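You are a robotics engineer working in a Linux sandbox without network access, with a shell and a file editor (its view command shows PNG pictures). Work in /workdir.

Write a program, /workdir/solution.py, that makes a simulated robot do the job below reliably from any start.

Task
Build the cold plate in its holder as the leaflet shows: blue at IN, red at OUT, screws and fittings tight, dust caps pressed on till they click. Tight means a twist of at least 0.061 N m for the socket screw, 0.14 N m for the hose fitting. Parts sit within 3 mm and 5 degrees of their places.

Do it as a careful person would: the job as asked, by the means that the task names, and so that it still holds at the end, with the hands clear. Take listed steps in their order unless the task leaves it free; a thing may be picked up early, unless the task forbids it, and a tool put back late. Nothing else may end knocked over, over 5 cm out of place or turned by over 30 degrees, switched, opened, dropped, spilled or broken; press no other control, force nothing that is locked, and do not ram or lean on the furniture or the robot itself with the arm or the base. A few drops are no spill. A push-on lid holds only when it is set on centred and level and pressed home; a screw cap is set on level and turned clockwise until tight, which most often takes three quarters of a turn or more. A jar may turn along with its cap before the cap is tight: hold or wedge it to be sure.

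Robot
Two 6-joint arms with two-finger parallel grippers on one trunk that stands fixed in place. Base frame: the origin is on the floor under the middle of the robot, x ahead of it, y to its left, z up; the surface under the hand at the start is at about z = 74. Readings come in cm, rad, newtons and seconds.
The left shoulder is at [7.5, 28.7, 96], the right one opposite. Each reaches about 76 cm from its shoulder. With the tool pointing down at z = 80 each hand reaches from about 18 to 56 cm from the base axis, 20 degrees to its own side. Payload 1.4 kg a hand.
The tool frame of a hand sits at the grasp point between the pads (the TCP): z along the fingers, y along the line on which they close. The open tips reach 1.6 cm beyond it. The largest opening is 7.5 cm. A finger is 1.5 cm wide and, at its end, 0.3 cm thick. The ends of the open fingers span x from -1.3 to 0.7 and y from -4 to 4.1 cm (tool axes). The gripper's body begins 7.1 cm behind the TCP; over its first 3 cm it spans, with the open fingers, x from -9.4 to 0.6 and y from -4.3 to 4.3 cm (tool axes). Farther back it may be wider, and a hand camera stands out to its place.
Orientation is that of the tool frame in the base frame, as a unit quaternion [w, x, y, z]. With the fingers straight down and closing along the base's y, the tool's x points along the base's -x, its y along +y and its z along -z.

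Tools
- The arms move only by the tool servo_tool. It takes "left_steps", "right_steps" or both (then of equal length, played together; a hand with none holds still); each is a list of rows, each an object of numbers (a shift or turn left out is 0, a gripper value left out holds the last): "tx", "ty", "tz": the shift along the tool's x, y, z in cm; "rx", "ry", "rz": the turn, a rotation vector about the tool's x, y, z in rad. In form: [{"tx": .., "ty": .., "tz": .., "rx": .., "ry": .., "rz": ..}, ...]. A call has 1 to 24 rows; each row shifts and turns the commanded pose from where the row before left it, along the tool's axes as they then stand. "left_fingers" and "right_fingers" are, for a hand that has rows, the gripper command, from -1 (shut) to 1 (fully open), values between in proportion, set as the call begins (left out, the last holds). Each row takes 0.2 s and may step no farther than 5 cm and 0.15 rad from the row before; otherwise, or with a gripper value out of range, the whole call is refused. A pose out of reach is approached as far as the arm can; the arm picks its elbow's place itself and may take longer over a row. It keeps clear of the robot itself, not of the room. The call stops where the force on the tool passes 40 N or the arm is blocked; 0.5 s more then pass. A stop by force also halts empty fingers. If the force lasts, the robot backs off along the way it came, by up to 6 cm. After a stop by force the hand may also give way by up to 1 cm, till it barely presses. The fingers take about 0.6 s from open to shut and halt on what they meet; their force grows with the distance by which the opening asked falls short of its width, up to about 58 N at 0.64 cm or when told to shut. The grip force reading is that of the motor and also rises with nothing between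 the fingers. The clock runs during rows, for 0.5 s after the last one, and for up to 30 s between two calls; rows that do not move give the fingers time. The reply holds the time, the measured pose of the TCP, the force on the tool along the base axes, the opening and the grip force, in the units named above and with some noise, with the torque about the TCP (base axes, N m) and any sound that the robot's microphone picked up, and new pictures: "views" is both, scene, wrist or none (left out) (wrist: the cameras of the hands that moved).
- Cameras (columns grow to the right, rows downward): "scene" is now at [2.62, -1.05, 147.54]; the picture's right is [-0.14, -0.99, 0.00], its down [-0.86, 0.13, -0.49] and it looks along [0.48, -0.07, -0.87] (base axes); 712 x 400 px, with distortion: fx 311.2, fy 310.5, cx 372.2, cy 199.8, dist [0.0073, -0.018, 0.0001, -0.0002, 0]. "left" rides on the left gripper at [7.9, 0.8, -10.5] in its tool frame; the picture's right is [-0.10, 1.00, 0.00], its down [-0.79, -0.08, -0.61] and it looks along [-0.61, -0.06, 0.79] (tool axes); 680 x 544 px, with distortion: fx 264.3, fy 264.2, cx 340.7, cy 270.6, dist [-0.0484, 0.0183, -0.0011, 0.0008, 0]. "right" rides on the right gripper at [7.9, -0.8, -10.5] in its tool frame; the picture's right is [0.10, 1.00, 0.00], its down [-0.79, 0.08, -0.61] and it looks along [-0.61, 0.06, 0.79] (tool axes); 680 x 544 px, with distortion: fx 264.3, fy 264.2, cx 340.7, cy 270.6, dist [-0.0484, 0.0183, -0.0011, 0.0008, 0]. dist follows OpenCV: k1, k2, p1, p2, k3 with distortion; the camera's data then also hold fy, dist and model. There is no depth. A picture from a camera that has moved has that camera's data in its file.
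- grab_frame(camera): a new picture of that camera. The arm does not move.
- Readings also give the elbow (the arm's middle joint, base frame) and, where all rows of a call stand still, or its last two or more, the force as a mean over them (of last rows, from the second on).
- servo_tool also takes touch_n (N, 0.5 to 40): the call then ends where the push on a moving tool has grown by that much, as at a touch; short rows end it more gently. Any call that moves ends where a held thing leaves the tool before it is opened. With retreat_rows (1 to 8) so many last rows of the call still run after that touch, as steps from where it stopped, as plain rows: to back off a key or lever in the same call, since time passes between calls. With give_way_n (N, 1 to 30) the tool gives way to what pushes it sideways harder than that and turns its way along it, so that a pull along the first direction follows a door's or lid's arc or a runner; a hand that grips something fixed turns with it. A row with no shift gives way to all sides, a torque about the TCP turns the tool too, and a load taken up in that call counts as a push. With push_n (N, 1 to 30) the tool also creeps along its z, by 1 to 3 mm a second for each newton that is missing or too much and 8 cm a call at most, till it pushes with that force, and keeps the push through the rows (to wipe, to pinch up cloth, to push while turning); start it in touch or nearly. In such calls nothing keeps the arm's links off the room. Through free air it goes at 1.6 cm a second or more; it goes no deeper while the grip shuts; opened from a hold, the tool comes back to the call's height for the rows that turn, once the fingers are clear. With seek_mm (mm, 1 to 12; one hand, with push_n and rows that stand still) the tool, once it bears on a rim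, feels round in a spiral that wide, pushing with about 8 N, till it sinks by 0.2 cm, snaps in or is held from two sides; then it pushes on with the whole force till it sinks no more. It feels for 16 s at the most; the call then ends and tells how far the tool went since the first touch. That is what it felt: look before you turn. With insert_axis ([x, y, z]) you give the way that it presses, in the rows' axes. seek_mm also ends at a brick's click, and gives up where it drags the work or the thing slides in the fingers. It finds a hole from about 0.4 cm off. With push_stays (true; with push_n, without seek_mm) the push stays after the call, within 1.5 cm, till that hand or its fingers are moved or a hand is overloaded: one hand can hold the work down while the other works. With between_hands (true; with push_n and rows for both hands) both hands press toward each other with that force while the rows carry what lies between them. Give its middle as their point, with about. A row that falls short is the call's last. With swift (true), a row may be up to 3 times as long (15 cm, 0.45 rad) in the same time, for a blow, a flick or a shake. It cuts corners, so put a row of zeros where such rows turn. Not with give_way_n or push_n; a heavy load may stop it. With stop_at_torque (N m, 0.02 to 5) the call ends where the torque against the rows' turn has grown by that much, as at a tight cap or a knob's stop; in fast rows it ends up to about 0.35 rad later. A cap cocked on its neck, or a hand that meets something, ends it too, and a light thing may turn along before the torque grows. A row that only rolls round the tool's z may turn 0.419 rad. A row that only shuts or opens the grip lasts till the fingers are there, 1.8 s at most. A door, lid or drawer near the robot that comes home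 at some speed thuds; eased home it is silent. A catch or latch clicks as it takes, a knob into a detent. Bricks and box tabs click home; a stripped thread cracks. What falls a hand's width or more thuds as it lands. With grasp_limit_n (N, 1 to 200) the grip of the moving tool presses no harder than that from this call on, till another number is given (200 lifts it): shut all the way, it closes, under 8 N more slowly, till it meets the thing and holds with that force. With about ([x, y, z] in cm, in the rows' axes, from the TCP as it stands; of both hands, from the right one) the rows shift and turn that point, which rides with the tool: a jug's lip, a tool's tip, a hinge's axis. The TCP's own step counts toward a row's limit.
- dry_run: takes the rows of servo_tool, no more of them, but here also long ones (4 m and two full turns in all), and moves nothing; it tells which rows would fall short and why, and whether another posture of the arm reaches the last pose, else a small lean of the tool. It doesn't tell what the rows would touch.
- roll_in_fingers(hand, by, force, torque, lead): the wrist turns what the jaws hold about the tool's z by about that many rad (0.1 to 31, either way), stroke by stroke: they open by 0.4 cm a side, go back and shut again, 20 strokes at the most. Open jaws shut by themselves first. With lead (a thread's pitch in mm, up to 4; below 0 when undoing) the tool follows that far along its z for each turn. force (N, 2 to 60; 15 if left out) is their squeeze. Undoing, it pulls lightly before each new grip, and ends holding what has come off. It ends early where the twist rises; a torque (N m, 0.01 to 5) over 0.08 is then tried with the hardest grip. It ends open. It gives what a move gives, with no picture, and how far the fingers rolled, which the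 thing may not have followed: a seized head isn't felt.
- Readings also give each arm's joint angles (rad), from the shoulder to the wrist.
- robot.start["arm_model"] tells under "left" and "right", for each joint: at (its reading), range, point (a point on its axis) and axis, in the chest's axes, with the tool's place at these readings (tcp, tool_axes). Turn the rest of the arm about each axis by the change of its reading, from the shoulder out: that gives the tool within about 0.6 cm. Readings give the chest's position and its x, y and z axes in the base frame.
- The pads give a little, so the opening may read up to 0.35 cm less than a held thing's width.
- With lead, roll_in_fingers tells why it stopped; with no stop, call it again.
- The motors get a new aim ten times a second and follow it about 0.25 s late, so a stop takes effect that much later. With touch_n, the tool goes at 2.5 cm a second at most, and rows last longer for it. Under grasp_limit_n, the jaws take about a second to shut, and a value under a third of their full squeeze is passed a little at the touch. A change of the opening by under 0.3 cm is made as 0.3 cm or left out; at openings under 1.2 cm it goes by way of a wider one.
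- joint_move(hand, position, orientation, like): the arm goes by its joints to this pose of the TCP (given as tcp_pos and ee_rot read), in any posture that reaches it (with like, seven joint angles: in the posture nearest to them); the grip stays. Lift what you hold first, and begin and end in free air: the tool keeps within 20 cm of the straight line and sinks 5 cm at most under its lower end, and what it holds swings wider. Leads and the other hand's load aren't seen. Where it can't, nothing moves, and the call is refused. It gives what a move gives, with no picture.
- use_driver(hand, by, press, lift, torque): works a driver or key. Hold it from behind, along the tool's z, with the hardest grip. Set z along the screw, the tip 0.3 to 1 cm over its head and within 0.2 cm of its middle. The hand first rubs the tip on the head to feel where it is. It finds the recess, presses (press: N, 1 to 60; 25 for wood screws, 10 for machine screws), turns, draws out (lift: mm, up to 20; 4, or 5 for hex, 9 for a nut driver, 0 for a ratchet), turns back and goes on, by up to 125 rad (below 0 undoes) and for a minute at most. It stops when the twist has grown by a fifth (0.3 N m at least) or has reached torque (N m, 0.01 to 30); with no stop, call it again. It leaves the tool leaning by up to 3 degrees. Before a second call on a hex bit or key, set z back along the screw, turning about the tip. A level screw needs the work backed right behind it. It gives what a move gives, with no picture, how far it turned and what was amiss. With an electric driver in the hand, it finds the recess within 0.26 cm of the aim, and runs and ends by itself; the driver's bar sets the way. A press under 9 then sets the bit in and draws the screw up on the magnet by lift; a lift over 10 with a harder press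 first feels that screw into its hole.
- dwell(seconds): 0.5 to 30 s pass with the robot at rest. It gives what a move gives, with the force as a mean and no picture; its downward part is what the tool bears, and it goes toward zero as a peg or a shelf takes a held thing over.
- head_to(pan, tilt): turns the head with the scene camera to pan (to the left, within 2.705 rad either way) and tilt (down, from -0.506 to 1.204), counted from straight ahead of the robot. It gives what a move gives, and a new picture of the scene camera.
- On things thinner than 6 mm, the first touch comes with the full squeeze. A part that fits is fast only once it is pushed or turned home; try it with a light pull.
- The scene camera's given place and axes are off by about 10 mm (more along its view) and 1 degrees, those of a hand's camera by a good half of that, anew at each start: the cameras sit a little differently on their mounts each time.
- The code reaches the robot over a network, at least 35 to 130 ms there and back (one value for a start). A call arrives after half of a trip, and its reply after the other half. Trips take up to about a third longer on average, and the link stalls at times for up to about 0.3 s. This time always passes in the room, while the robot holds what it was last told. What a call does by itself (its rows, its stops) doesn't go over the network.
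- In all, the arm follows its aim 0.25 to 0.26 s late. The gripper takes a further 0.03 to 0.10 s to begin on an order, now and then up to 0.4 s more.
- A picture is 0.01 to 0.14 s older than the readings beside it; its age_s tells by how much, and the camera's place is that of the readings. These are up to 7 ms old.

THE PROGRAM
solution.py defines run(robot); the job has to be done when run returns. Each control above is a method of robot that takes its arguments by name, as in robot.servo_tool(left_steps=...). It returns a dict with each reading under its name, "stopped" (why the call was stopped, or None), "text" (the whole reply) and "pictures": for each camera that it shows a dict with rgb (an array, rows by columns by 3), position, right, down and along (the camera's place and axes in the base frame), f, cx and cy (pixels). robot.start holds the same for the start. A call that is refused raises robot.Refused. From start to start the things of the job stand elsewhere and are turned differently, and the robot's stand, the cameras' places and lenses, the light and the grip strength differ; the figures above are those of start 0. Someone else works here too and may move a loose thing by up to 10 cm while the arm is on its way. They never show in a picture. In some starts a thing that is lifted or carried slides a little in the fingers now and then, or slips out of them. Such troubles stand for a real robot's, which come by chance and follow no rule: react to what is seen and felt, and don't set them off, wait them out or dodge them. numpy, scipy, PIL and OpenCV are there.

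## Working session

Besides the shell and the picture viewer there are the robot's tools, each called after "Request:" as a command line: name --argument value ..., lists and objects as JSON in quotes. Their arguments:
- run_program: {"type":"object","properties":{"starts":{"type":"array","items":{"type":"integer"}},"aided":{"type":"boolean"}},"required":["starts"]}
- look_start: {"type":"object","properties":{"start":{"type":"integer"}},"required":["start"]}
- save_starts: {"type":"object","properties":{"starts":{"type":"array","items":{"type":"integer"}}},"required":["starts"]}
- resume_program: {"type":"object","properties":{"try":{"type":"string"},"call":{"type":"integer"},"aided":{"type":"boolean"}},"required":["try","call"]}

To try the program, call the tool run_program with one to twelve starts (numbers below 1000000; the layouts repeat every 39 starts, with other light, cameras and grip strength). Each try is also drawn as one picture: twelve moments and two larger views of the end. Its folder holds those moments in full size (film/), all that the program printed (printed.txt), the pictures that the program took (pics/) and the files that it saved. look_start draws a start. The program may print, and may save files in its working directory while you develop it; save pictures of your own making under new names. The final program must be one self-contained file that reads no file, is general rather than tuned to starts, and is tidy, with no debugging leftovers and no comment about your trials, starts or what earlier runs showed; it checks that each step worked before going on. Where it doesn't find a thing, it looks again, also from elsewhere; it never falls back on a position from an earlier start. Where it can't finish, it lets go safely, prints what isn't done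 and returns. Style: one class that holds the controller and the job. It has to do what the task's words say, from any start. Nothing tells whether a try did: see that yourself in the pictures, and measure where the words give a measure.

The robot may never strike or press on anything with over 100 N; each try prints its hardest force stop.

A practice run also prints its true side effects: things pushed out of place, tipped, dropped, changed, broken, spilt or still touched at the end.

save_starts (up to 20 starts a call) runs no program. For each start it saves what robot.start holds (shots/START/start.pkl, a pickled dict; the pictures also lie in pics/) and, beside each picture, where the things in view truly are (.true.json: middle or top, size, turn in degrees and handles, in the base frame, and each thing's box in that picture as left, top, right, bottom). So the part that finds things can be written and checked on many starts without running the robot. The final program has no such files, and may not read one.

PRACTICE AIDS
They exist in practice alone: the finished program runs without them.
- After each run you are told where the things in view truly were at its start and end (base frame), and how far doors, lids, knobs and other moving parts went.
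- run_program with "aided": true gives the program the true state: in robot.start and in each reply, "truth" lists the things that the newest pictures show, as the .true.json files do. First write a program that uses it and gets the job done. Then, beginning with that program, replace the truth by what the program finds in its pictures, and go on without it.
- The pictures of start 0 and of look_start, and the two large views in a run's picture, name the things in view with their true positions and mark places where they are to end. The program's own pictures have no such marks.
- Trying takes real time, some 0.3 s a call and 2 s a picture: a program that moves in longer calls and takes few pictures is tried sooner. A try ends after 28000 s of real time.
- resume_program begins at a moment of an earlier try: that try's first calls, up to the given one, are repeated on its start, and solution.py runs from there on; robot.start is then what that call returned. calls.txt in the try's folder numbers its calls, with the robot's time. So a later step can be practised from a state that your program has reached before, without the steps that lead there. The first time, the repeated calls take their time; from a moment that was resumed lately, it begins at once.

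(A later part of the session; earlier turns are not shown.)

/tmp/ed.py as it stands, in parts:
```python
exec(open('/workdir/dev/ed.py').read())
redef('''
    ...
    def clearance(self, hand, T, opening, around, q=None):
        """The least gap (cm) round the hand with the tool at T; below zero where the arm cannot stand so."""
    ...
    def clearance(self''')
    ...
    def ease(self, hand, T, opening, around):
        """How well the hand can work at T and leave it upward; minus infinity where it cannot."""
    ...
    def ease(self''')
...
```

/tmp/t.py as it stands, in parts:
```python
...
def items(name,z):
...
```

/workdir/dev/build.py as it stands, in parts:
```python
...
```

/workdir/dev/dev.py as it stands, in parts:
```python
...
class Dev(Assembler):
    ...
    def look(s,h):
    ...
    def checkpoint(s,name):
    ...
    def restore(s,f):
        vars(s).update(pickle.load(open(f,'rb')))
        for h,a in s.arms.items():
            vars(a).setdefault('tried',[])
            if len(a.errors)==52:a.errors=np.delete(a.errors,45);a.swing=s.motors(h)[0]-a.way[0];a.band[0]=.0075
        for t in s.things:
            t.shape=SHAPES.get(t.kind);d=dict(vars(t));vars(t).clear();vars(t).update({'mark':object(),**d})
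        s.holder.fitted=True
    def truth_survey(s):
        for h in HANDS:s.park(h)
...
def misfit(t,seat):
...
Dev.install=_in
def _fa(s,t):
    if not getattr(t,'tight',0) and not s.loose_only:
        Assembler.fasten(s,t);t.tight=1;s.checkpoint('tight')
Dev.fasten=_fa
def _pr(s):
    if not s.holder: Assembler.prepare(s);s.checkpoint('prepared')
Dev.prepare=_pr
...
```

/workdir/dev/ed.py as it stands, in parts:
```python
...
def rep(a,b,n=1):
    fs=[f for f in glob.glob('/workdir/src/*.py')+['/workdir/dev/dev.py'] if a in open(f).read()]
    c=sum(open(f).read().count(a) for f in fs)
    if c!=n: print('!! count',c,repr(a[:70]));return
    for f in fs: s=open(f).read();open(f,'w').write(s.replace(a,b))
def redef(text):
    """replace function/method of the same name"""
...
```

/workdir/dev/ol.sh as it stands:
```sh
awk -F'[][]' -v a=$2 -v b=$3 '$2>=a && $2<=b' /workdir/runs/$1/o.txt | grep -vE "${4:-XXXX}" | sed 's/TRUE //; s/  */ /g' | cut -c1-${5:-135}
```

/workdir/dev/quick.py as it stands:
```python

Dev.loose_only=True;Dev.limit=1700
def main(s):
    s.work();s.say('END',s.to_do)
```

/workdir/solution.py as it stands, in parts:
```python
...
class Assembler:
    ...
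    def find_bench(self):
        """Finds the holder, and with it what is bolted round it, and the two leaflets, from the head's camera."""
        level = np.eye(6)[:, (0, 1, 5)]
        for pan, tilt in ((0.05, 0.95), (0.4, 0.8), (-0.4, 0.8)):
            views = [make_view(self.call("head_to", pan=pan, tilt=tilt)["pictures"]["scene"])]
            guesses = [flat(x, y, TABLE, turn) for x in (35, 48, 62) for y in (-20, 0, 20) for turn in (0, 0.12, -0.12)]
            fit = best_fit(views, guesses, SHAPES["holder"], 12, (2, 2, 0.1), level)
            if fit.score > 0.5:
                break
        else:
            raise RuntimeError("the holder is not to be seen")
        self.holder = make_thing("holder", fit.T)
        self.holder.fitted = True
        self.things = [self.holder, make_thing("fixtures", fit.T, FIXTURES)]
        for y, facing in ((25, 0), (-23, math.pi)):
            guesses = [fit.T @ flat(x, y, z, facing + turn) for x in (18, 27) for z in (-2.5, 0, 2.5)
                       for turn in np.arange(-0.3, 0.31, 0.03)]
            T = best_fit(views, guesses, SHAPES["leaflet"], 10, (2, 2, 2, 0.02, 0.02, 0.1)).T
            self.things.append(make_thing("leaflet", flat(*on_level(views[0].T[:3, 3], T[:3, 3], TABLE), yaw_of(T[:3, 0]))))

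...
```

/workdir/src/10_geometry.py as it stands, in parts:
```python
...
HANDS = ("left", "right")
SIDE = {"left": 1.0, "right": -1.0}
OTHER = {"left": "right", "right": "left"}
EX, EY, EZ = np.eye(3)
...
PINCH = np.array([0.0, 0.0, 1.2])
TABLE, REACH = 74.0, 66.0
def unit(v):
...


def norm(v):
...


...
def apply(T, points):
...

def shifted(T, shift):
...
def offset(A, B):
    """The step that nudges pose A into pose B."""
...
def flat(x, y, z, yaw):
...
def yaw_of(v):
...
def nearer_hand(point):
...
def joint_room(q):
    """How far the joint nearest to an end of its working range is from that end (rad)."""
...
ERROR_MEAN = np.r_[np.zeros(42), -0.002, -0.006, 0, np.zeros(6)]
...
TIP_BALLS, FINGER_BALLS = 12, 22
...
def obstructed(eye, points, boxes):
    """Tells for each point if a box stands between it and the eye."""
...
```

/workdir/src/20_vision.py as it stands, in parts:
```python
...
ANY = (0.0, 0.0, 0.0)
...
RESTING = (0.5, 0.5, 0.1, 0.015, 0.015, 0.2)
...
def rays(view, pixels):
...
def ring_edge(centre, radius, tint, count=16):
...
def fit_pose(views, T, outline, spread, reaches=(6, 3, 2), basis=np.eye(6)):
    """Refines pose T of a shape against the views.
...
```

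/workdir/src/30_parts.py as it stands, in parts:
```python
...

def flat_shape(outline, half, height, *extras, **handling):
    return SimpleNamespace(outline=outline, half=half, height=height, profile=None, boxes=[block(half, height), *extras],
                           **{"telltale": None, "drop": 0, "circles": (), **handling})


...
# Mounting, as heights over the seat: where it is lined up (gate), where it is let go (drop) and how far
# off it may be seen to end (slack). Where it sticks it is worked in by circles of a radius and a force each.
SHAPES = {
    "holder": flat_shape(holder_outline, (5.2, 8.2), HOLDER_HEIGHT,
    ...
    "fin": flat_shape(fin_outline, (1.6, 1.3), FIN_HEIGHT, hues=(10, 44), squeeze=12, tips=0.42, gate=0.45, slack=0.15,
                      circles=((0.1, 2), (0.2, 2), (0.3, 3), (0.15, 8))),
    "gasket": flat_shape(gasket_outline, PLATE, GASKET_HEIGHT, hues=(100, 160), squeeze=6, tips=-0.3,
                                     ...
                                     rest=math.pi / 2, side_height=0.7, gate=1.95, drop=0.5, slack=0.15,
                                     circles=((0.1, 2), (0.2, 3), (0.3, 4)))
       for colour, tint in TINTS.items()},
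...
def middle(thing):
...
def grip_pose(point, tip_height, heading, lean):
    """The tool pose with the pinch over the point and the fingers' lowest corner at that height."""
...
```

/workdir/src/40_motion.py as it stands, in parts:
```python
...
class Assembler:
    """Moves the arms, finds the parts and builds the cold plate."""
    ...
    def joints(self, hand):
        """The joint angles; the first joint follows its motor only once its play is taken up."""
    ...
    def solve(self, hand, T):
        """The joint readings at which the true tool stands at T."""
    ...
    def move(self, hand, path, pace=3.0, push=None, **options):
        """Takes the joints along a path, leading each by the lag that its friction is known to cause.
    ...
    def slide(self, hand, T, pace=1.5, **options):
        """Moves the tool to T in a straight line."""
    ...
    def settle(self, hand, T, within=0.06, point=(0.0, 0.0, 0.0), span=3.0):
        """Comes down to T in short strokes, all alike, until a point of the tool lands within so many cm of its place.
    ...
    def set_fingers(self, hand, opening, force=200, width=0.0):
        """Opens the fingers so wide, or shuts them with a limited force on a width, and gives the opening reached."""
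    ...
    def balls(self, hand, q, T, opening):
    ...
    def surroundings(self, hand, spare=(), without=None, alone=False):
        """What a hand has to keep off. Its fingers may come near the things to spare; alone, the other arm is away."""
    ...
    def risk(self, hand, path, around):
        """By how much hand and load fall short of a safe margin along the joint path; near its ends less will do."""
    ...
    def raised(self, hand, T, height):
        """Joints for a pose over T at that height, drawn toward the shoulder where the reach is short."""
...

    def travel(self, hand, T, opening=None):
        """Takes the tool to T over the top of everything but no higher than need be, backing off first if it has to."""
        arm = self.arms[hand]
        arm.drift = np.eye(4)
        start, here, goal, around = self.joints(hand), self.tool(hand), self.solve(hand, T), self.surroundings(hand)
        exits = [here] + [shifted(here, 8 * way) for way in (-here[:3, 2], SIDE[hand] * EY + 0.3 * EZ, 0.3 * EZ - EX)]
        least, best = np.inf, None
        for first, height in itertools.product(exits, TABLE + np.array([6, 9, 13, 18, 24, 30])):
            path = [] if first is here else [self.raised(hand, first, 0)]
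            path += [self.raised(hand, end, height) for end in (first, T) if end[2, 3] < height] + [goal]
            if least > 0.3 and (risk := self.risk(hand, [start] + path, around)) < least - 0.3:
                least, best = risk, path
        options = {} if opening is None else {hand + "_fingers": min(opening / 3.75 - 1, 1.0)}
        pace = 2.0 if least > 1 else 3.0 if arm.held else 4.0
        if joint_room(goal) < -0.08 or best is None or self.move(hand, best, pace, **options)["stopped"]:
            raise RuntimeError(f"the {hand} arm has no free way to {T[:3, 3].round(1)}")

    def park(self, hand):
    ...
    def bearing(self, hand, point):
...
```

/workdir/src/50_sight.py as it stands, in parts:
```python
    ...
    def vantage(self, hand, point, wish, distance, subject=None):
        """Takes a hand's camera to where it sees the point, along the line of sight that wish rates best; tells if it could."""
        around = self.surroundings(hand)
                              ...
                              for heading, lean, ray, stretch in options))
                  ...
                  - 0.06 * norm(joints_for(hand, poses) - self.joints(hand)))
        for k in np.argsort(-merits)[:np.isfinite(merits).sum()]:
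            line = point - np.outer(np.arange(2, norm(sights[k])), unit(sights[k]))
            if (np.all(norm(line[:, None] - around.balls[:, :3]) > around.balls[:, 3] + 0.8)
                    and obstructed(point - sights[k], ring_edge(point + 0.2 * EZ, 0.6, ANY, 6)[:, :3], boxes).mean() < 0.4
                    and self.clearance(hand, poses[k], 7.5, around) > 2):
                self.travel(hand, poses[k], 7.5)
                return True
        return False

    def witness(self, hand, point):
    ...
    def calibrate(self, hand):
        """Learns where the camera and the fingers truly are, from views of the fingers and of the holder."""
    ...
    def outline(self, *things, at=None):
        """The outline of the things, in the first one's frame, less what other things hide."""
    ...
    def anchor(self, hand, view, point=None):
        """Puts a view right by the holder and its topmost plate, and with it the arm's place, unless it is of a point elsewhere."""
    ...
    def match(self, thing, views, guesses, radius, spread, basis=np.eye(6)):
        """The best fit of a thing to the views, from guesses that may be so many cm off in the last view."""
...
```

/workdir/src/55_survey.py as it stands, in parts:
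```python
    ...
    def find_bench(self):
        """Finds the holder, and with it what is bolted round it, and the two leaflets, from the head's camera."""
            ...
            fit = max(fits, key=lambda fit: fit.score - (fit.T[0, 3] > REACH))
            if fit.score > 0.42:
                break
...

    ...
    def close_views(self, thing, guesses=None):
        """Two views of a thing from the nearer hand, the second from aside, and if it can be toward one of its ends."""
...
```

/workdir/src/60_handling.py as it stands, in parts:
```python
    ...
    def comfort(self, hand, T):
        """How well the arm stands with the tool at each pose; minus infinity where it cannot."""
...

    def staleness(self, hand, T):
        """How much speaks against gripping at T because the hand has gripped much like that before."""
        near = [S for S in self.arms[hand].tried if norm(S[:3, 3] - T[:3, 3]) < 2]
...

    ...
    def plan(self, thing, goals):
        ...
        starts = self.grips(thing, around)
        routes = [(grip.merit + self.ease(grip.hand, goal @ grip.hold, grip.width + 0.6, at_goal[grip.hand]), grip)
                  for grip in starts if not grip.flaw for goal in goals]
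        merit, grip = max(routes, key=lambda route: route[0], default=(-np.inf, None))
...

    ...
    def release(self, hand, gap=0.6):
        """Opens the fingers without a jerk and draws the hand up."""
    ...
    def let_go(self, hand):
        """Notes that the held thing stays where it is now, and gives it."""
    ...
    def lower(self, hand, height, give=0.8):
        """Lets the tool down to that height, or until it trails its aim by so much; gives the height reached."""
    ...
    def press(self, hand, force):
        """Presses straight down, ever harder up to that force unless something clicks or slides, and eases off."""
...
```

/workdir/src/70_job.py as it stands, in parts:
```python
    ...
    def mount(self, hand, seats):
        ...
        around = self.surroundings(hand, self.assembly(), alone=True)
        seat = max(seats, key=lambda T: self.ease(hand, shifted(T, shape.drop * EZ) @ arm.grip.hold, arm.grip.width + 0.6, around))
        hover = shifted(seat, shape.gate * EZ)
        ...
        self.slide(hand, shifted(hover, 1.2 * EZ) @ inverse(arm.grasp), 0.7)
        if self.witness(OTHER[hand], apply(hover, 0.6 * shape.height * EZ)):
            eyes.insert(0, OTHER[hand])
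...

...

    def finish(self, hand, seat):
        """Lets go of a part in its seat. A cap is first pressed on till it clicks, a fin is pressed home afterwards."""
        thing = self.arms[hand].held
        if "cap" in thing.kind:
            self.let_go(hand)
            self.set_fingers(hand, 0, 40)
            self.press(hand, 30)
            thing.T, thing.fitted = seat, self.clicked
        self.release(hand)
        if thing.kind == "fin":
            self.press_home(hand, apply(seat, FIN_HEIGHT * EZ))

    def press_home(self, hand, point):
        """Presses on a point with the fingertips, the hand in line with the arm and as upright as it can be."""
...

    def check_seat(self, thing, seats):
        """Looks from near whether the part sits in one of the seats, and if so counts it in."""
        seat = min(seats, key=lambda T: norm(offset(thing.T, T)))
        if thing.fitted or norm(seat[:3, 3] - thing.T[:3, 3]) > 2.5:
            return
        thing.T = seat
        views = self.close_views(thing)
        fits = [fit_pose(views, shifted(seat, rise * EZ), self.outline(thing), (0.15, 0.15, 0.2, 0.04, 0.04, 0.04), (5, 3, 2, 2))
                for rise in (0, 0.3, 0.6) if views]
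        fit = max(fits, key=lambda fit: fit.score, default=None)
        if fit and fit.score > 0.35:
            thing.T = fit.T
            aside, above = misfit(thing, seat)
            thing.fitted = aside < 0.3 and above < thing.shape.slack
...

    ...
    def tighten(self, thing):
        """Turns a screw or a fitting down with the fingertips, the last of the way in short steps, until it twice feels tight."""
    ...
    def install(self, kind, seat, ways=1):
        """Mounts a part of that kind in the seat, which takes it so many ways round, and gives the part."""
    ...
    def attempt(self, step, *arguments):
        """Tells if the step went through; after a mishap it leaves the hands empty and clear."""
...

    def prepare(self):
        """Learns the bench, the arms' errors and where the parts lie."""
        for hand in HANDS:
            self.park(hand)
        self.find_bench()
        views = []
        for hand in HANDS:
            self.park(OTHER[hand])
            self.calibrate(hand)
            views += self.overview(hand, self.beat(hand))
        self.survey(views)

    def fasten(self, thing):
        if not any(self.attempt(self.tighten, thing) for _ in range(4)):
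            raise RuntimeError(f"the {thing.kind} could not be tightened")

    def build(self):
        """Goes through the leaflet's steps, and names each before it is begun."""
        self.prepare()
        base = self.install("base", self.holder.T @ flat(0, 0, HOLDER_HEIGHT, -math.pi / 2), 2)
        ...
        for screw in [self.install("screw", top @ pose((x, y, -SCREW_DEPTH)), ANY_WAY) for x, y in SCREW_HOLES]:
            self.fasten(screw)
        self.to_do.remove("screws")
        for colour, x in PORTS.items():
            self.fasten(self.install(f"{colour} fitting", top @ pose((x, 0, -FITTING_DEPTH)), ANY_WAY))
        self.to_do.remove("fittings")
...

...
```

```bash
cd /workdir && cat > /tmp/e.py <<'E'
exec(open('/workdir/dev/ed.py').read())
redef('''    def travel(self, hand, T, opening=None):
        """Takes the tool to T by the safest route, the more slowly the less room there is."""
        arm, (path, risk) = self.arms[hand], self.route(hand, T)
        options = {} if opening is None else {hand + "_fingers": min(opening / 3.75 - 1, 1.0)}
        if not path or self.move(hand, path, 2.0 if risk > 1 else 3.0 if arm.held else 4.0, **options)["stopped"]:
            raise RuntimeError(f"the {hand} arm has no free way to {T[:3, 3].round(1)}")
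''')
rep('''    def travel(self, hand, T, opening=None):
''','''    def route(self, hand, T):
        """A joint path to T and its risk: over the top of everything but no higher than need be, backing off first if it has to."""
        self.arms[hand].drift = np.eye(4)
        start, here, goal, around = self.joints(hand), self.tool(hand), self.solve(hand, T), self.surroundings(hand)
        exits = [here] + [shifted(here, 8 * way) for way in (-here[:3, 2], SIDE[hand] * EY + 0.3 * EZ, 0.3 * EZ - EX)]
        best, least = None, np.inf
        for first, height in itertools.product(exits, TABLE + np.array([6, 9, 13, 18, 24, 30])):
            path = [] if first is here else [self.raised(hand, first, 0)]
            path += [self.raised(hand, end, height) for end in (first, T) if end[2, 3] < height] + [goal]
            if joint_room(goal) > -0.08 and least > 0.3 and (risk := self.risk(hand, [start] + path, around)) < least - 0.3:
                best, least = path, risk
        return best, least

    def travel(self, hand, T, opening=None):
''')
rep('''        for k in np.argsort(-merits)[:np.isfinite(merits).sum()]:
            line = point - np.outer(np.arange(2, norm(sights[k])), unit(sights[k]))
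            if (np.all(norm(line[:, None] - around.balls[:, :3]) > around.balls[:, 3] + 0.8)
                    and obstructed(point - sights[k], ring_edge(point + 0.2 * EZ, 0.6, ANY, 6)[:, :3], boxes).mean() < 0.4
                    and self.clearance(hand, poses[k], 7.5, around) > 2):
                self.travel(hand, poses[k], 7.5)
                return True
        return False
''','''        radii, barred = around.balls[:, 3] + np.where(np.arange(len(around.balls)) < FINGER_BALLS, 0.1, 0.8), []
        for k in np.argsort(-merits)[:np.isfinite(merits).sum()]:
            line = point - np.outer(np.arange(2, norm(sights[k])), unit(sights[k]))
            if (len(barred) < 8 and all(norm(offset(T, poses[k])) > 5 for T in barred)
                    and np.all(norm(line[:, None] - around.balls[:, :3]) > radii)
                    and obstructed(point - sights[k], ring_edge(point + 0.2 * EZ, 0.6, ANY, 6)[:, :3], boxes).mean() < 0.4
                    and self.clearance(hand, poses[k], 7.5, around) > 2):
                if self.route(hand, poses[k])[0]:
                    self.travel(hand, poses[k], 7.5)
                    return True
                barred.append(poses[k])
        return False
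''')
rep('''    def staleness(self, hand, T):
''','''    def handiness(self, grip, T, around):
        """The ease of mounting a part at T with that grip; the wrist should leave room for the other hand's camera."""
        tool = T @ grip.hold
        return self.ease(grip.hand, tool, grip.width + 0.6, around) - 2 * max(SIDE[grip.hand] * tool[1, 2] + 0.1, 0)

    def staleness(self, hand, T):
''')
rep('''        routes = [(grip.merit + self.ease(grip.hand, goal @ grip.hold, grip.width + 0.6, at_goal[grip.hand]), grip)
''','''        routes = [(grip.merit + self.handiness(grip, goal, at_goal[grip.hand]), grip)
''')
rep('''key=lambda T: self.ease(hand, shifted(T, shape.drop * EZ) @ arm.grip.hold, arm.grip.width + 0.6, around))''','''key=lambda T: self.handiness(arm.grip, shifted(T, shape.drop * EZ), around))''')
rep("apply(hover, 0.6 * shape.height * EZ)","apply(hover, 0.3 * shape.height * EZ)")
rep("if fit.score > 0.42:","if fit.score > 0.5:")
E
python /tmp/e.py; grep -n "gasket" runs/040_start106/o.txt | head; bash dev/ol.sh 040_start106 0 0 | head -0; awk '/plan gasket/{f=1} f{print; if(++n>26) exit}' runs/040_start106/o.txt | cut -c1-170
```

```text
4:[57] inspect gasket True 0.59 s0.0 (40.75,23.12,75.72|y89.8 t0.1@-67) TRUE d[ 1.5  -3.52 -0.24] y-90.0 t0 z[75.7, 75.9]
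88:[252] plan gasket (40.75,23.12,75.72|y89.8 t0.1@-67) left way5 lean39 m6.93 f0.0 
101:[286] SEATED gasket False [0.2, 0.2, 0.15] TRUE d[13.68 -1.77  5.5 ] y-87.0 t21 z[75.0, 77.5]
102:[290] inspect gasket False 0.18 s0.0 (52.68,4.58,75.55|y89.6 t0.0@0) TRUE d[13.68 -1.77  5.5 ] y-87.0 t21 z[75.0, 77.5]
103:[294] survey 2 views; missing ['gasket']
104:[311] survey 8 views; missing ['gasket']
105:[329] survey 8 views; missing ['gasket']
106:[345] survey 7 views; missing ['gasket']
107:[345] PRINT Mishap: the gasket is not to be found
108:[363] survey 8 views; missing ['gasket']
[252] plan gasket (40.75,23.12,75.72|y89.8 t0.1@-67) left way5 lean39 m6.93 f0.0 
[254] find True 0.90 (40.52,23.12,75.79|y89.1 t0.8@-67)
[256] settle True 1 calls 0.2 -0.1 0.2 -0.0 0.2 0.5
[257] find True 0.83 (40.46,23.10,75.65|y89.2 t1.0@-57)
[259] settle True 2 calls 0.7 0.1 -0.2 0.0 -0.4 -0.2
[260] lower -0.05 1 calls
[263] take True w5.54
[266] grasp 0.65 1 0.0 -0.0 0.0 0.4 -0.1 -0.3 (52.88,4.66,78.08|y89.6 t0.2@41) TRUE d[ 2.73 -0.61  3.18] y-90.0 t1 z[78.3, 78.6]
[273] settle True 7 calls 0.4 0.2 0.4 -0.2 0.1 0.1
[274] grasp 0.74 1 -0.0 0.1 0.0 0.3 0.0 -0.2 (52.73,4.60,76.75|y89.6 t0.5@17) TRUE d[ 2.26 -0.97  2.55] y-90.0 t1 z[76.9, 77.3]
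[278] lower 0.22 4 calls
[279] grasp 0.77 1 -0.0 0.0 -0.0 0.2 0.2 -0.2 (52.80,4.51,76.22|y89.6 t0.6@1) TRUE d[ 2.5  -1.12  3.76] y-89.0 t1 z[76.5, 76.8]
[279] misfit 0.13 0.71 1.2 -0.7 6.7 -0.0 0.6 0.0 TRUE d[ 2.5  -1.12  3.76] y-89.0 t1 z[76.5, 76.8]
[286] SEATED gasket False [0.2, 0.2, 0.15] TRUE d[13.68 -1.77  5.5 ] y-87.0 t21 z[75.0, 77.5]
[290] inspect gasket False 0.18 s0.0 (52.68,4.58,75.55|y89.6 t0.0@0) TRUE d[13.68 -1.77  5.5 ] y-87.0 t21 z[75.0, 77.5]
[294] survey 2 views; missing ['gasket']
[311] survey 8 views; missing ['gasket']
[329] survey 8 views; missing ['gasket']
[345] survey 7 views; missing ['gasket']
[345] PRINT Mishap: the gasket is not to be found
[363] survey 8 views; missing ['gasket']
[381] survey 8 views; missing ['gasket']
[397] survey 7 views; missing ['gasket']
[397] PRINT Mishap: the gasket is not to be found
[415] survey 8 views; missing ['gasket']
[433] survey 8 views; missing ['gasket']
[449] survey 7 views; missing ['gasket']
```

```bash
cd /workdir && cat > /tmp/e.py <<'E'
exec(open('/workdir/dev/ed.py').read())
redef('''    def close_views(self, thing, guesses=None, slope=1.0):
        """Two views of a thing from the nearer hand, looking down by that sine; the second from aside, toward one of its ends."""
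        centre, reach = middle(thing), thing.shape.half[0]
        hand = nearer_hand(centre)
        self.park(OTHER[hand])
        if not self.vantage(hand, centre, lambda rays: -2 * np.abs(rays[:, 2] + slope) / slope ** 2, 15.5 + 0.7 * reach, thing):
            return []
        views = [self.anchor(hand, self.look(hand), centre)]
        first = unit(centre - views[0].T[:3, 3])
        axis = (self.match(thing, views, guesses, 1.5, RESTING) if guesses else thing).T[:3, 2]
        if self.vantage(hand, centre, lambda rays: (4 * np.minimum(norm(rays - first), 0.6 / slope) - np.abs(rays[:, 2] + slope)
                                                    + 2 * np.minimum(np.abs(rays @ axis), 0.55)), 16 + reach, thing):
            views.append(self.anchor(hand, self.look(hand), centre))
        return views
''')
redef('''    def check_seat(self, thing, seats):
        """Counts the part in if it is seen to sit in one of the seats. A push fit that stands proud is first pressed again."""
        seat = min(seats, key=lambda T: norm(offset(thing.T, T)))
        if thing.fitted or norm(seat[:3, 3] - thing.T[:3, 3]) > 2.5:
            return
        aside, above = self.gauge(thing, seat)
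        if thing.shape.press and aside < 0.3 and above > thing.shape.slack:
            self.press_home(nearer_hand(middle(thing)), thing)
            aside, above = (0, 0) if self.clicked else self.gauge(thing, seat)
        thing.fitted = aside < 0.3 and above < thing.shape.slack
        if thing.fitted:
            thing.T = seat if thing.shape.profile else flat(*thing.T[:2, 3], seat[2, 3], yaw_of(thing.T[:3, 0]))
''')
rep('''    def check_seat(self, thing, seats):
''','''    def gauge(self, thing, seat):
        """Measures from near how far a part is beside its seat and how far over it."""
        thing.T = seat
        views = self.close_views(thing, slope=0.7)
        fits = [fit_pose(views, shifted(seat, rise * EZ), self.outline(thing), (0.15, 0.15, 0.2, 0.04, 0.04, 0.04), (5, 3, 2, 2))
                for rise in (0, 0.3, 0.6) if views]
        fit = max(fits, key=lambda fit: fit.score, default=None)
        if not fit or fit.score < 0.35:
            return np.inf, np.inf
        thing.T = fit.T
        return misfit(thing, seat)

    def check_seat(self, thing, seats):
''')
redef('''    def press_home(self, hand, thing):
        """Presses on a part's top with the fingertips, the hand in line with the arm and as upright as it can be."""
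        point, self.clicked = apply(thing.T, thing.shape.height * EZ), False
        poses = [grip_pose(point, point[2], self.bearing(hand, point), lean) for lean in np.arange(0, 0.9, 0.05)]
        T = max(poses, key=lambda T: self.comfort(hand, T) - 10 * T[2, 2])
        self.park(OTHER[hand])
        self.travel(hand, shifted(T, 2 * EZ), 0.4)
        self.anchor(hand, self.look(hand))
        self.settle(hand, shifted(T, 0.5 * EZ), 0.2, PINCH, 0)
        self.lower(hand, T[2, 3] - 0.2, 0.4)
        self.press(hand, thing.shape.press)
        self.slide(hand, shifted(T, 3.5 * EZ), 1.0)
''')
redef('''    def finish(self, hand, seat):
        """Lets go of a part in its seat. A cap is first pressed on till it clicks, a fin is pressed home afterwards."""
        thing = self.arms[hand].held
        if "cap" in thing.kind:
            self.let_go(hand)
            self.set_fingers(hand, 0, 40)
            self.press(hand, thing.shape.press)
            thing.T, thing.fitted = seat, self.clicked
        self.release(hand)
        if thing.kind == "fin":
            thing.T = seat
            self.press_home(hand, thing)
''')
rep('''{"telltale": None, "drop": 0, "circles": (), **handling}''','''{**HANDLING, **handling}''',2)
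rep('''def flat_shape(outline''','''HANDLING = {"telltale": None, "drop": 0, "circles": (), "press": 0}


def flat_shape(outline''')
rep("(0.3, 3), (0.15, 8))),","(0.3, 3), (0.15, 8)), press=22),")
rep("(0.2, 3), (0.3, 4)))","(0.2, 3), (0.3, 4)), press=30)")
rep("by circles of a radius and a force each.","by circles of a radius and a force each.\n# A push fit is pressed home with a force (press).")
redef('''    def prepare(self):
        """Learns the bench and the arms' errors."""
        for hand, arm in self.arms.items():
            self.park(hand)
            arm.errors, arm.sightings = ERROR_MEAN.copy(), []
        self.find_bench()
        for hand in HANDS:
            self.calibrate(hand)
            self.park(hand)
''')
redef('''    def fasten(self, thing):
        XX
''')
rep('''    def fasten(self, thing):
        XX
''','''    def insist(self, step, *arguments):
        if not any(self.attempt(step, *arguments) for _ in range(4)):
            raise RuntimeError(f"the step '{step.__name__}' keeps failing")
''')
rep('''        """Goes through the leaflet's steps, and names each before it is begun."""
        self.prepare()''','''        """Goes through the leaflet's steps in their order."""
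        self.insist(self.prepare)''')
rep("self.fasten(screw)","self.insist(self.tighten, screw)")
rep("self.fasten(self.install(","self.insist(self.tighten, self.install(")
E
python /tmp/e.py && python - <<'E'
p='/workdir/dev/dev.py';s=open(p).read()
a=s.index('def _fa(s,t):');b=s.index('def _pr(s):')
s=s[:a]+'''def _fa(s,t):
    if not getattr(t,'tight',0) and not s.loose_only:
        Assembler.tighten(s,t);t.tight=1;s.checkpoint('tight')
Dev.tighten=_fa
'''+s[b:]
s=s.replace("    if not s.holder: Assembler.prepare(s);s.checkpoint('prepared')","    if not getattr(s,'prepared',0): Assembler.prepare(s);s.prepared=1;s.checkpoint('prepared')")
s=s.replace("        s.holder.fitted=True\n    def truth_survey","        s.holder.fitted=True;s.prepared=1\n    def truth_survey")
open(p,'w').write(s)
E
python dev/build.py dev/dev.py dev/quick.py
```

```text
UNDEFINED CUR in misfit
UNDEFINED CUR in print
built 1921 lines
```

Request:
run_program --starts '[78,80,81,86,88,89,103,106,107,115]' --aided true

```text
start 78: the program ran to its end; ended at 1008 s after 558 calls; force stops 0; side effects: cp screw2 is still touched; picture: runs/043_start78/film.png
truly, at the start (base frame, cm): copper base plate middle [48.0, 16.8, 74.9], turned 105.0 degrees; skived fin insert middle [33.9, 3.3, 74.6], turned -160.0 degrees; skived fin insert middle [57.3, 15.0, 74.6], turned 40.0 degrees; fibre gasket middle [36.5, 16.0, 75.8], turned -90.0 degrees; manifold block middle [50.6, 31.5, 74.8], turned -135.0 degrees; socket screw middle [32.5, -18.7, 74.3], turned 124.0 degrees; socket screw middle [30.7, -13.2, 74.3], turned -146.0 degrees; socket screw middle [31.4, -35.5, 74.3], turned -134.0 degrees; socket screw middle [34.0, -32.0, 74.3], turned -61.0 degrees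; hose fitting middle [31.4, -7.5, 75.1], turned -97.0 degrees; dust cap middle [57.3, -12.4, 74.7], turned 34.0 degrees; hose fitting middle [52.5, -28.1, 75.1], turned -105.0 degrees; dust cap middle [48.1, -25.6, 74.7], turned 72.0 degrees; hex driver middle [45.1, -34.1, 80.9], turned -90.0 degrees; cold plate leaflet middle [73.4, 22.7, 87.3], turned -95.0 degrees
truly, at the end (base frame, cm): copper base plate middle [48.5, -2.0, 75.7], turned 90.0 degrees; skived fin insert middle [48.5, -4.1, 75.9], turned -90.0 degrees; skived fin insert middle [48.5, 0.1, 75.9], turned -90.0 degrees; fibre gasket middle [48.5, -2.0, 75.7], turned -90.0 degrees; manifold block middle [48.5, -2.0, 76.6], turned -90.0 degrees; socket screw middle [50.5, -6.6, 79.3], turned -61.0 degrees; socket screw middle [50.5, -6.8, 76.9], turned -123.0 degrees; hose fitting middle [31.4, -7.5, 75.1], turned -97.0 degrees; dust cap middle [57.3, -12.4, 74.7], turned 34.0 degrees; hose fitting middle [52.5, -28.1, 75.1], turned -105.0 degrees; dust cap middle [48.1, -25.6, 74.7], turned 72.0 degrees; hex driver middle [45.1, -34.1, 80.9], turned -90.0 degrees; fansink leaflet middle [70.6, -25.0, 87.3], turned 90.0 degrees; cold plate leaflet middle [73.4, 22.7, 87.3], turned -95.0 degrees; server heat sink middle [94.0, 0.0, 77.8], turned 90.0 degrees

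start 80: the program ran to its end; ended at 1196 s after 702 calls; force stops 0; side effects: cp fins1 is still touched; picture: runs/043_start80/film.png
truly, at the start (base frame, cm): copper base plate middle [42.0, 26.3, 74.9], turned 132.0 degrees; skived fin insert middle [31.1, 7.6, 74.6], turned 50.0 degrees; skived fin insert middle [45.7, -19.4, 74.6], turned -176.0 degrees; fibre gasket middle [31.5, 26.0, 75.8], turned -90.0 degrees; manifold block middle [31.0, 42.3, 74.8], turned 34.0 degrees; socket screw middle [34.1, 0.0, 74.3], turned 169.0 degrees; socket screw middle [25.6, 9.3, 74.3], turned 48.0 degrees; socket screw middle [27.5, 1.8, 74.3], turned -169.0 degrees; socket screw middle [41.4, -17.5, 74.3], turned -174.0 degrees; hose fitting middle [38.5, -7.6, 76.3], turned -90.0 degrees; dust cap middle [61.4, 10.2, 74.7], turned 97.0 degrees; hose fitting middle [42.3, -9.4, 75.1], turned 132.0 degrees; dust cap middle [50.2, -9.7, 74.7], turned -48.0 degrees; hex driver middle [40.1, -24.1, 80.9], turned -90.0 degrees; cold plate leaflet middle [64.3, 35.9, 87.3], turned -84.0 degrees
truly, at the end (base frame, cm): copper base plate middle [43.5, 8.0, 75.7], turned 90.0 degrees; skived fin insert middle [31.1, 7.6, 74.6], turned 50.0 degrees; skived fin insert middle [42.5, 5.7, 76.4], turned -90.0 degrees; fibre gasket middle [31.5, 26.0, 75.8], turned -90.0 degrees; socket screw middle [34.1, 0.0, 74.3], turned 169.0 degrees; socket screw middle [25.6, 9.3, 74.3], turned 48.0 degrees; socket screw middle [27.5, 1.8, 74.3], turned -169.0 degrees; socket screw middle [41.4, -17.5, 74.3], turned -174.0 degrees; hose fitting middle [38.5, -7.6, 76.3], turned -90.0 degrees; dust cap middle [61.4, 10.2, 74.7], turned 97.0 degrees; hose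 fitting middle [42.3, -9.4, 75.1], turned 132.0 degrees; dust cap middle [50.2, -9.7, 74.7], turned -48.0 degrees; fansink leaflet middle [65.6, -15.0, 87.3], turned 90.0 degrees; hex driver middle [40.1, -24.1, 80.9], turned -90.0 degrees; cold plate leaflet middle [64.3, 35.9, 87.3], turned -84.0 degrees; server heat sink middle [89.0, 10.0, 77.8], turned 90.0 degrees

start 81: the program ran to its end; ended at 302 s after 107 calls; force stops 0; side effects: none; picture: runs/043_start81/film.png
truly, at the start (base frame, cm): copper base plate middle [38.7, 14.1, 74.9], turned -55.0 degrees; skived fin insert middle [28.0, 6.3, 74.6], turned 164.0 degrees; skived fin insert middle [42.4, -15.9, 74.6], turned 111.0 degrees; fibre gasket middle [26.5, 16.0, 75.8], turned -90.0 degrees; manifold block middle [29.0, 31.5, 74.8], turned 53.0 degrees; socket screw middle [21.3, -4.8, 74.3], turned -173.0 degrees; socket screw middle [29.7, -28.6, 74.3], turned 148.0 degrees; socket screw middle [28.3, -21.7, 74.3], turned -95.0 degrees; socket screw middle [26.1, -27.1, 74.6], turned -75.0 degrees; hose fitting middle [26.5, -2.7, 75.1], turned 154.0 degrees; dust cap middle [49.5, 3.8, 74.7], turned 71.0 degrees; hose fitting middle [45.7, -23.9, 75.1], turned -72.0 degrees; dust cap middle [38.3, -25.7, 75.0], turned -106.0 degrees; hex driver middle [35.1, -34.1, 80.9], turned -90.0 degrees; cold plate leaflet middle [58.6, 28.9, 87.3], turned -98.0 degrees; fansink leaflet middle [60.6, -25.0, 87.3], turned 90.0 degrees
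truly, at the end (base frame, cm): copper base plate middle [38.7, 14.1, 74.9], turned -55.0 degrees; skived fin insert middle [28.0, 6.3, 74.6], turned 164.0 degrees; skived fin insert middle [42.4, -15.9, 74.6], turned 111.0 degrees; fibre gasket middle [26.5, 16.0, 75.8], turned -90.0 degrees; manifold block middle [29.0, 31.5, 74.8], turned 53.0 degrees; socket screw middle [21.3, -4.8, 74.3], turned -173.0 degrees; socket screw middle [29.7, -28.6, 74.3], turned 148.0 degrees; socket screw middle [28.3, -21.7, 74.3], turned -95.0 degrees; socket screw middle [26.1, -27.1, 74.6], turned -75.0 degrees; hose fitting middle [22.1, 1.5, 75.1], turned 58.0 degrees; dust cap middle [49.5, 3.8, 74.7], turned 71.0 degrees; hose fitting middle [45.7, -23.9, 75.1], turned -72.0 degrees; dust cap middle [38.3, -25.7, 75.0], turned -106.0 degrees; hex driver middle [35.1, -34.1, 80.9], turned -90.0 degrees; fansink leaflet middle [60.6, -25.0, 87.3], turned 90.0 degrees; cold plate leaflet middle [58.6, 28.9, 87.3], turned -98.0 degrees

start 86: the program ran to its end; ended at 1117 s after 574 calls; force stops 0; side effects: cp screw1 is still touched; picture: runs/043_start86/film.png
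truly, at the start (base frame, cm): copper base plate middle [50.7, 30.4, 74.9], turned -98.0 degrees; skived fin insert middle [40.9, 43.5, 74.6], turned -27.0 degrees; skived fin insert middle [47.0, 16.9, 74.6], turned 69.0 degrees; fibre gasket middle [41.5, 26.0, 75.8], turned -90.0 degrees; manifold block middle [52.4, 47.2, 74.8], turned -88.0 degrees; socket screw middle [48.3, -8.0, 75.7], turned 18.0 degrees; socket screw middle [40.3, 12.6, 74.3], turned -170.0 degrees; socket screw middle [40.5, -11.5, 75.7], turned -90.0 degrees; socket screw middle [45.2, -22.8, 74.3], turned -157.0 degrees; hose fitting middle [41.4, 5.9, 75.1], turned -20.0 degrees; dust cap middle [61.5, 4.9, 74.7], turned -122.0 degrees; hose fitting middle [55.7, -13.1, 75.1], turned 156.0 degrees; dust cap middle [54.0, -7.3, 74.7], turned 116.0 degrees; hex driver middle [50.1, -24.1, 80.9], turned -90.0 degrees; cold plate leaflet middle [72.3, 30.8, 87.3], turned -86.0 degrees
truly, at the end (base frame, cm): copper base plate middle [53.5, 8.0, 75.7], turned 90.0 degrees; skived fin insert middle [53.5, 5.9, 75.9], turned 90.0 degrees; fibre gasket middle [53.5, 8.0, 75.7], turned -90.0 degrees; manifold block middle [53.5, 8.0, 76.6], turned -90.0 degrees; socket screw middle [48.3, -8.0, 75.7], turned 18.0 degrees; socket screw middle [55.6, 3.2, 79.6], turned 10.0 degrees; socket screw middle [40.5, -11.5, 75.7], turned -90.0 degrees; socket screw middle [55.5, 3.2, 76.9], turned 86.0 degrees; hose fitting middle [41.4, 5.9, 75.1], turned -20.0 degrees; dust cap middle [61.5, 4.9, 74.7], turned -122.0 degrees; hose fitting middle [55.7, -13.1, 75.1], turned 156.0 degrees; dust cap middle [54.0, -7.3, 74.7], turned 116.0 degrees; hex driver middle [50.1, -24.1, 80.9], turned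 -90.0 degrees; fansink leaflet middle [75.6, -15.0, 87.3], turned 90.0 degrees; cold plate leaflet middle [72.3, 30.8, 87.3], turned -86.0 degrees; server heat sink middle [99.0, 10.0, 77.8], turned 90.0 degrees

start 88: the program ran to its end; ended at 1149 s after 667 calls; force stops 0; side effects: cp screw1 is still touched; picture: runs/043_start88/film.png
truly, at the start (base frame, cm): copper base plate middle [51.3, 24.8, 74.9], turned -86.0 degrees; skived fin insert middle [35.7, 21.1, 74.6], turned -29.0 degrees; skived fin insert middle [63.4, 10.3, 74.6], turned -150.0 degrees; fibre gasket middle [41.5, 21.0, 75.8], turned -90.0 degrees; manifold block middle [60.2, 25.9, 74.8], turned 88.0 degrees; socket screw middle [38.1, 2.0, 74.3], turned -111.0 degrees; socket screw middle [44.6, 1.9, 74.3], turned 40.0 degrees; socket screw middle [43.1, -16.2, 74.3], turned -124.0 degrees; socket screw middle [44.2, -6.1, 74.3], turned -140.0 degrees; hose fitting middle [54.5, 4.6, 75.9], turned -65.0 degrees; dust cap middle [59.8, -14.0, 74.7], turned -9.0 degrees; hose fitting middle [56.4, -24.5, 75.1], turned -122.0 degrees; dust cap middle [52.8, -13.5, 74.7], turned -69.0 degrees; hex driver middle [50.1, -29.1, 80.9], turned -90.0 degrees
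truly, at the end (base frame, cm): copper base plate middle [53.5, 3.0, 75.7], turned -90.0 degrees; fibre gasket middle [53.5, 3.0, 75.7], turned -90.0 degrees; manifold block middle [53.5, 3.0, 76.6], turned -90.0 degrees; socket screw middle [55.5, -1.8, 76.9], turned 145.0 degrees; socket screw middle [55.9, -1.8, 79.6], turned 156.0 degrees; socket screw middle [43.1, -16.2, 74.3], turned -124.0 degrees; socket screw middle [44.2, -6.1, 74.3], turned -140.0 degrees; hose fitting middle [36.8, -2.5, 75.1], turned -1.0 degrees; dust cap middle [59.8, -14.0, 74.7], turned -9.0 degrees; hose fitting middle [56.4, -24.5, 75.1], turned -122.0 degrees; dust cap middle [52.8, -13.5, 74.7], turned -69.0 degrees; hex driver middle [50.1, -29.1, 80.9], turned -90.0 degrees; fansink leaflet middle [75.6, -20.0, 87.3], turned 90.0 degrees; cold plate leaflet middle [79.8, 28.5, 87.3], turned -85.0 degrees; server heat sink middle [99.0, 5.0, 77.8], turned 90.0 degrees

start 89: the program ran to its end; ended at 1027 s after 604 calls; force stops 0; side effects: cp screw2 is still touched; picture: runs/043_start89/film.png
truly, at the start (base frame, cm): copper base plate middle [51.7, 22.0, 74.9], turned 115.0 degrees; skived fin insert middle [65.4, 11.9, 74.6], turned 26.0 degrees; skived fin insert middle [42.8, 3.8, 74.6], turned 76.0 degrees; fibre gasket middle [41.5, 21.0, 75.8], turned -90.0 degrees; manifold block middle [48.9, 40.8, 74.8], turned 30.0 degrees; socket screw middle [37.5, -3.7, 74.3], turned -147.0 degrees; socket screw middle [37.8, 2.5, 74.3], turned -91.0 degrees; socket screw middle [35.2, -8.9, 74.3], turned -116.0 degrees; socket screw middle [35.9, -12.3, 74.3], turned -110.0 degrees; hose fitting middle [53.6, -3.8, 75.9], turned -14.0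 degrees; dust cap middle [60.5, -9.2, 74.7], turned 117.0 degrees; hose fitting middle [48.5, -17.4, 76.3], turned -90.0 degrees; dust cap middle [54.2, -17.8, 74.7], turned -156.0 degrees; hex driver middle [50.1, -29.1, 80.9], turned -90.0 degrees
truly, at the end (base frame, cm): copper base plate middle [53.5, 3.0, 75.7], turned 90.0 degrees; skived fin insert middle [53.5, 5.3, 76.1], turned -90.0 degrees; fibre gasket middle [53.5, 3.0, 75.7], turned -90.0 degrees; manifold block middle [53.5, 3.0, 76.7], turned -90.0 degrees; socket screw middle [55.5, -1.8, 76.9], turned 149.0 degrees; socket screw middle [55.8, -1.7, 79.2], turned 143.0 degrees; socket screw middle [35.9, -12.3, 74.3], turned -110.0 degrees; dust cap middle [60.5, -9.2, 74.7], turned 117.0 degrees; hose fitting middle [48.5, -17.4, 76.3], turned -90.0 degrees; dust cap middle [54.2, -17.8, 74.7], turned -156.0 degrees; cold plate leaflet middle [80.3, 26.8, 87.3], turned -94.0 degrees; fansink leaflet middle [75.6, -20.0, 87.3], turned 90.0 degrees; server heat sink middle [99.0, 5.0, 77.8], turned 90.0 degrees

start 103: the program ran to its end; ended at 1187 s after 729 calls; force stops 0; side effects: none; picture: runs/043_start103/film.png
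truly, at the start (base frame, cm): copper base plate middle [57.7, 15.3, 74.9], turned -137.0 degrees; skived fin insert middle [44.5, 31.1, 74.6], turned 90.0 degrees; skived fin insert middle [39.3, 2.2, 74.6], turned 87.0 degrees; fibre gasket middle [41.5, 16.0, 75.8], turned -90.0 degrees; manifold block middle [59.3, 29.1, 74.8], turned -96.0 degrees; socket screw middle [35.1, -23.0, 74.3], turned -123.0 degrees; socket screw middle [45.6, -11.6, 74.3], turned 143.0 degrees; socket screw middle [38.6, -31.2, 74.3], turned 54.0 degrees; socket screw middle [46.9, -34.0, 74.3], turned 117.0 degrees; hose fitting middle [51.9, -17.6, 75.1], turned 62.0 degrees; dust cap middle [62.0, -18.5, 74.7], turned -58.0 degrees; hose fitting middle [56.0, -29.7, 75.1], turned 43.0 degrees; dust cap middle [60.7, -12.9, 75.0], turned -103.0 degrees; hex driver middle [50.1, -34.1, 80.9], turned -90.0 degrees
truly, at the end (base frame, cm): copper base plate middle [53.5, -2.0, 75.7], turned 90.0 degrees; skived fin insert middle [53.5, 0.1, 75.9], turned 90.0 degrees; skived fin insert middle [53.5, -4.1, 75.9], turned 90.0 degrees; fibre gasket middle [53.5, -2.0, 75.7], turned -90.0 degrees; manifold block middle [53.5, -2.0, 76.6], turned -90.0 degrees; socket screw middle [35.1, -23.0, 74.3], turned -123.0 degrees; socket screw middle [45.6, -11.6, 74.3], turned 143.0 degrees; socket screw middle [38.6, -31.2, 74.3], turned 54.0 degrees; socket screw middle [55.5, -6.8, 76.9], turned 33.0 degrees; hose fitting middle [51.9, -17.6, 75.1], turned 62.0 degrees; dust cap middle [62.0, -18.5, 74.7], turned -58.0 degrees; hose fitting middle [56.0, -29.7, 75.1], turned 43.0 degrees; dust cap middle [60.7, -12.9, 75.0], turned -103.0 degrees; hex driver middle [50.1, -34.1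, 80.9], turned -90.0 degrees; fansink leaflet middle [75.6, -25.0, 87.3], turned 90.0 degrees

start 106: the program ran to its end; ended at 1445 s after 899 calls; force stops 0; side effects: none; picture: runs/043_start106/film.png
truly, at the start (base frame, cm): copper base plate middle [52.7, 25.5, 74.9], turned -89.0 degrees; skived fin insert middle [46.3, 31.9, 74.6], turned -102.0 degrees; skived fin insert middle [41.9, 5.2, 74.6], turned -114.0 degrees; fibre gasket middle [41.5, 21.0, 75.8], turned -90.0 degrees; manifold block middle [62.6, 25.7, 74.8], turned -77.0 degrees; socket screw middle [36.0, -4.2, 74.3], turned -105.0 degrees; socket screw middle [43.2, -11.3, 74.3], turned 55.0 degrees; socket screw middle [43.1, -13.9, 74.3], turned -146.0 degrees; socket screw middle [35.7, -20.7, 74.3], turned -159.0 degrees; hose fitting middle [52.3, -12.2, 75.1], turned 32.0 degrees; dust cap middle [61.6, -11.1, 74.7], turned -145.0 degrees; hose fitting middle [55.9, -18.0, 75.1], turned 38.0 degrees; dust cap middle [44.2, -27.8, 74.7], turned -87.0 degrees; hex driver middle [50.1, -29.1, 80.9], turned -90.0 degrees
truly, at the end (base frame, cm): copper base plate middle [53.5, 3.0, 75.7], turned -90.0 degrees; skived fin insert middle [53.5, 0.9, 75.9], turned -90.0 degrees; skived fin insert middle [53.5, 5.1, 75.9], turned -91.0 degrees; fibre gasket middle [55.6, 2.9, 76.1], turned -91.0 degrees; manifold block middle [62.6, 25.7, 74.8], turned -77.0 degrees; socket screw middle [35.7, -20.7, 74.3], turned -159.0 degrees; hose fitting middle [52.3, -12.2, 75.1], turned 32.0 degrees; dust cap middle [61.6, -11.1, 74.7], turned -145.0 degrees; hose fitting middle [55.9, -18.0, 75.1], turned 38.0 degrees; dust cap middle [44.2, -27.8, 74.7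], turned -87.0 degrees; hex driver middle [50.1, -29.1, 80.9], turned -90.0 degrees

start 107: the program ran to its end; ended at 1219 s after 666 calls; force stops 0; side effects: none; picture: runs/043_start107/film.png
truly, at the start (base frame, cm): copper base plate middle [40.3, 16.2, 74.9], turned 87.0 degrees; skived fin insert middle [49.6, 16.9, 74.6], turned -6.0 degrees; skived fin insert middle [31.0, 3.9, 74.6], turned 131.0 degrees; fibre gasket middle [31.5, 16.0, 75.8], turned -90.0 degrees; manifold block middle [43.9, 30.4, 74.8], turned -122.0 degrees; socket screw middle [29.7, -2.5, 74.3], turned 66.0 degrees; socket screw middle [29.1, -12.8, 74.6], turned 133.0 degrees; socket screw middle [30.5, -21.5, 75.7], turned -90.0 degrees; socket screw middle [44.8, -31.0, 74.3], turned -135.0 degrees; hose fitting middle [44.8, -7.9, 75.9], turned -48.0 degrees; dust cap middle [47.6, -24.2, 74.7], turned 47.0 degrees; hose fitting middle [48.8, -12.4, 75.1], turned -176.0 degrees; dust cap middle [45.2, -18.0, 74.7], turned -82.0 degrees; hex driver middle [40.1, -34.1, 80.9], turned -90.0 degrees; cold plate leaflet middle [68.7, 24.4, 87.3], turned -97.0 degrees; fansink leaflet middle [65.6, -25.0, 87.3], turned 90.0 degrees
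truly, at the end (base frame, cm): copper base plate middle [43.5, -2.0, 75.7], turned 90.0 degrees; skived fin insert middle [43.5, -4.2, 75.9], turned -90.0 degrees; skived fin insert middle [43.5, 0.1, 75.9], turned 90.0 degrees; fibre gasket middle [43.5, -2.0, 75.7], turned -90.0 degrees; manifold block middle [43.5, -2.0, 76.6], turned -90.0 degrees; socket screw middle [29.7, -2.5, 74.3], turned 66.0 degrees; socket screw middle [29.1, -12.8, 74.6], turned 133.0 degrees; socket screw middle [44.8, -31.0, 74.3], turned -135.0 degrees; hose fitting middle [33.6, -0.4, 75.1], turned -102.0 degrees; dust cap middle [47.6, -24.2, 74.7], turned 47.0 degrees; hose fitting middle [48.8, -12.4, 75.1], turned -176.0 degrees; dust cap middle [45.2, -18.0, 74.7], turned -82.0 degrees; hex driver middle [40.1, -34.1, 80.9], turned -90.0 degrees; fansink leaflet middle [65.6, -25.0, 87.3], turned 90.0 degrees

start 115: the program ran to its end; ended at 1150 s after 664 calls; force stops 0; side effects: cp screw0 is still touched; picture: runs/043_start115/film.png
truly, at the start (base frame, cm): copper base plate middle [57.9, 20.3, 74.9], turned -100.0 degrees; skived fin insert middle [35.6, -9.1, 74.6], turned -172.0 degrees; skived fin insert middle [48.8, 22.2, 74.6], turned -2.0 degrees; fibre gasket middle [41.5, 21.0, 75.8], turned -90.0 degrees; manifold block middle [50.3, 41.5, 74.8], turned 160.0 degrees; socket screw middle [42.7, 1.4, 74.3], turned -85.0 degrees; socket screw middle [53.0, -10.8, 74.3], turned -105.0 degrees; socket screw middle [35.3, -4.8, 74.3], turned -106.0 degrees; socket screw middle [53.7, -20.6, 74.3], turned -173.0 degrees; hose fitting middle [40.3, -3.7, 75.1], turned -124.0 degrees; dust cap middle [60.8, -8.5, 74.7], turned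 93.0 degrees; hose fitting middle [61.3, -20.5, 75.1], turned -8.0 degrees; hex driver middle [50.1, -29.1, 80.9], turned -90.0 degrees; fansink leaflet middle [75.6, -20.0, 87.3], turned 90.0 degrees
truly, at the end (base frame, cm): copper base plate middle [53.5, 3.0, 75.7], turned 90.0 degrees; fibre gasket middle [53.4, 3.1, 75.7], turned -90.0 degrees; manifold block middle [53.4, 3.0, 76.6], turned -90.0 degrees; socket screw middle [55.6, -1.9, 79.3], turned 158.0 degrees; socket screw middle [53.0, -10.8, 74.3], turned -105.0 degrees; socket screw middle [55.5, -1.8, 76.9], turned 87.0 degrees; hose fitting middle [40.3, -3.7, 75.1], turned -124.0 degrees; dust cap middle [60.8, -8.5, 74.7], turned 93.0 degrees; hose fitting middle [61.3, -20.5, 75.1], turned -8.0 degrees; dust cap middle [57.7, -28.7, 74.7], turned 155.0 degrees; fansink leaflet middle [75.6, -20.0, 87.3], turned 90.0 degrees; hex driver middle [50.1, -29.1, 80.9], turned -90.0 degrees; cold plate leaflet middle [78.6, 30.7, 87.3], turned -97.0 degrees; server heat sink middle [99.0, 5.0, 77.8], turned 90.0 degrees
```

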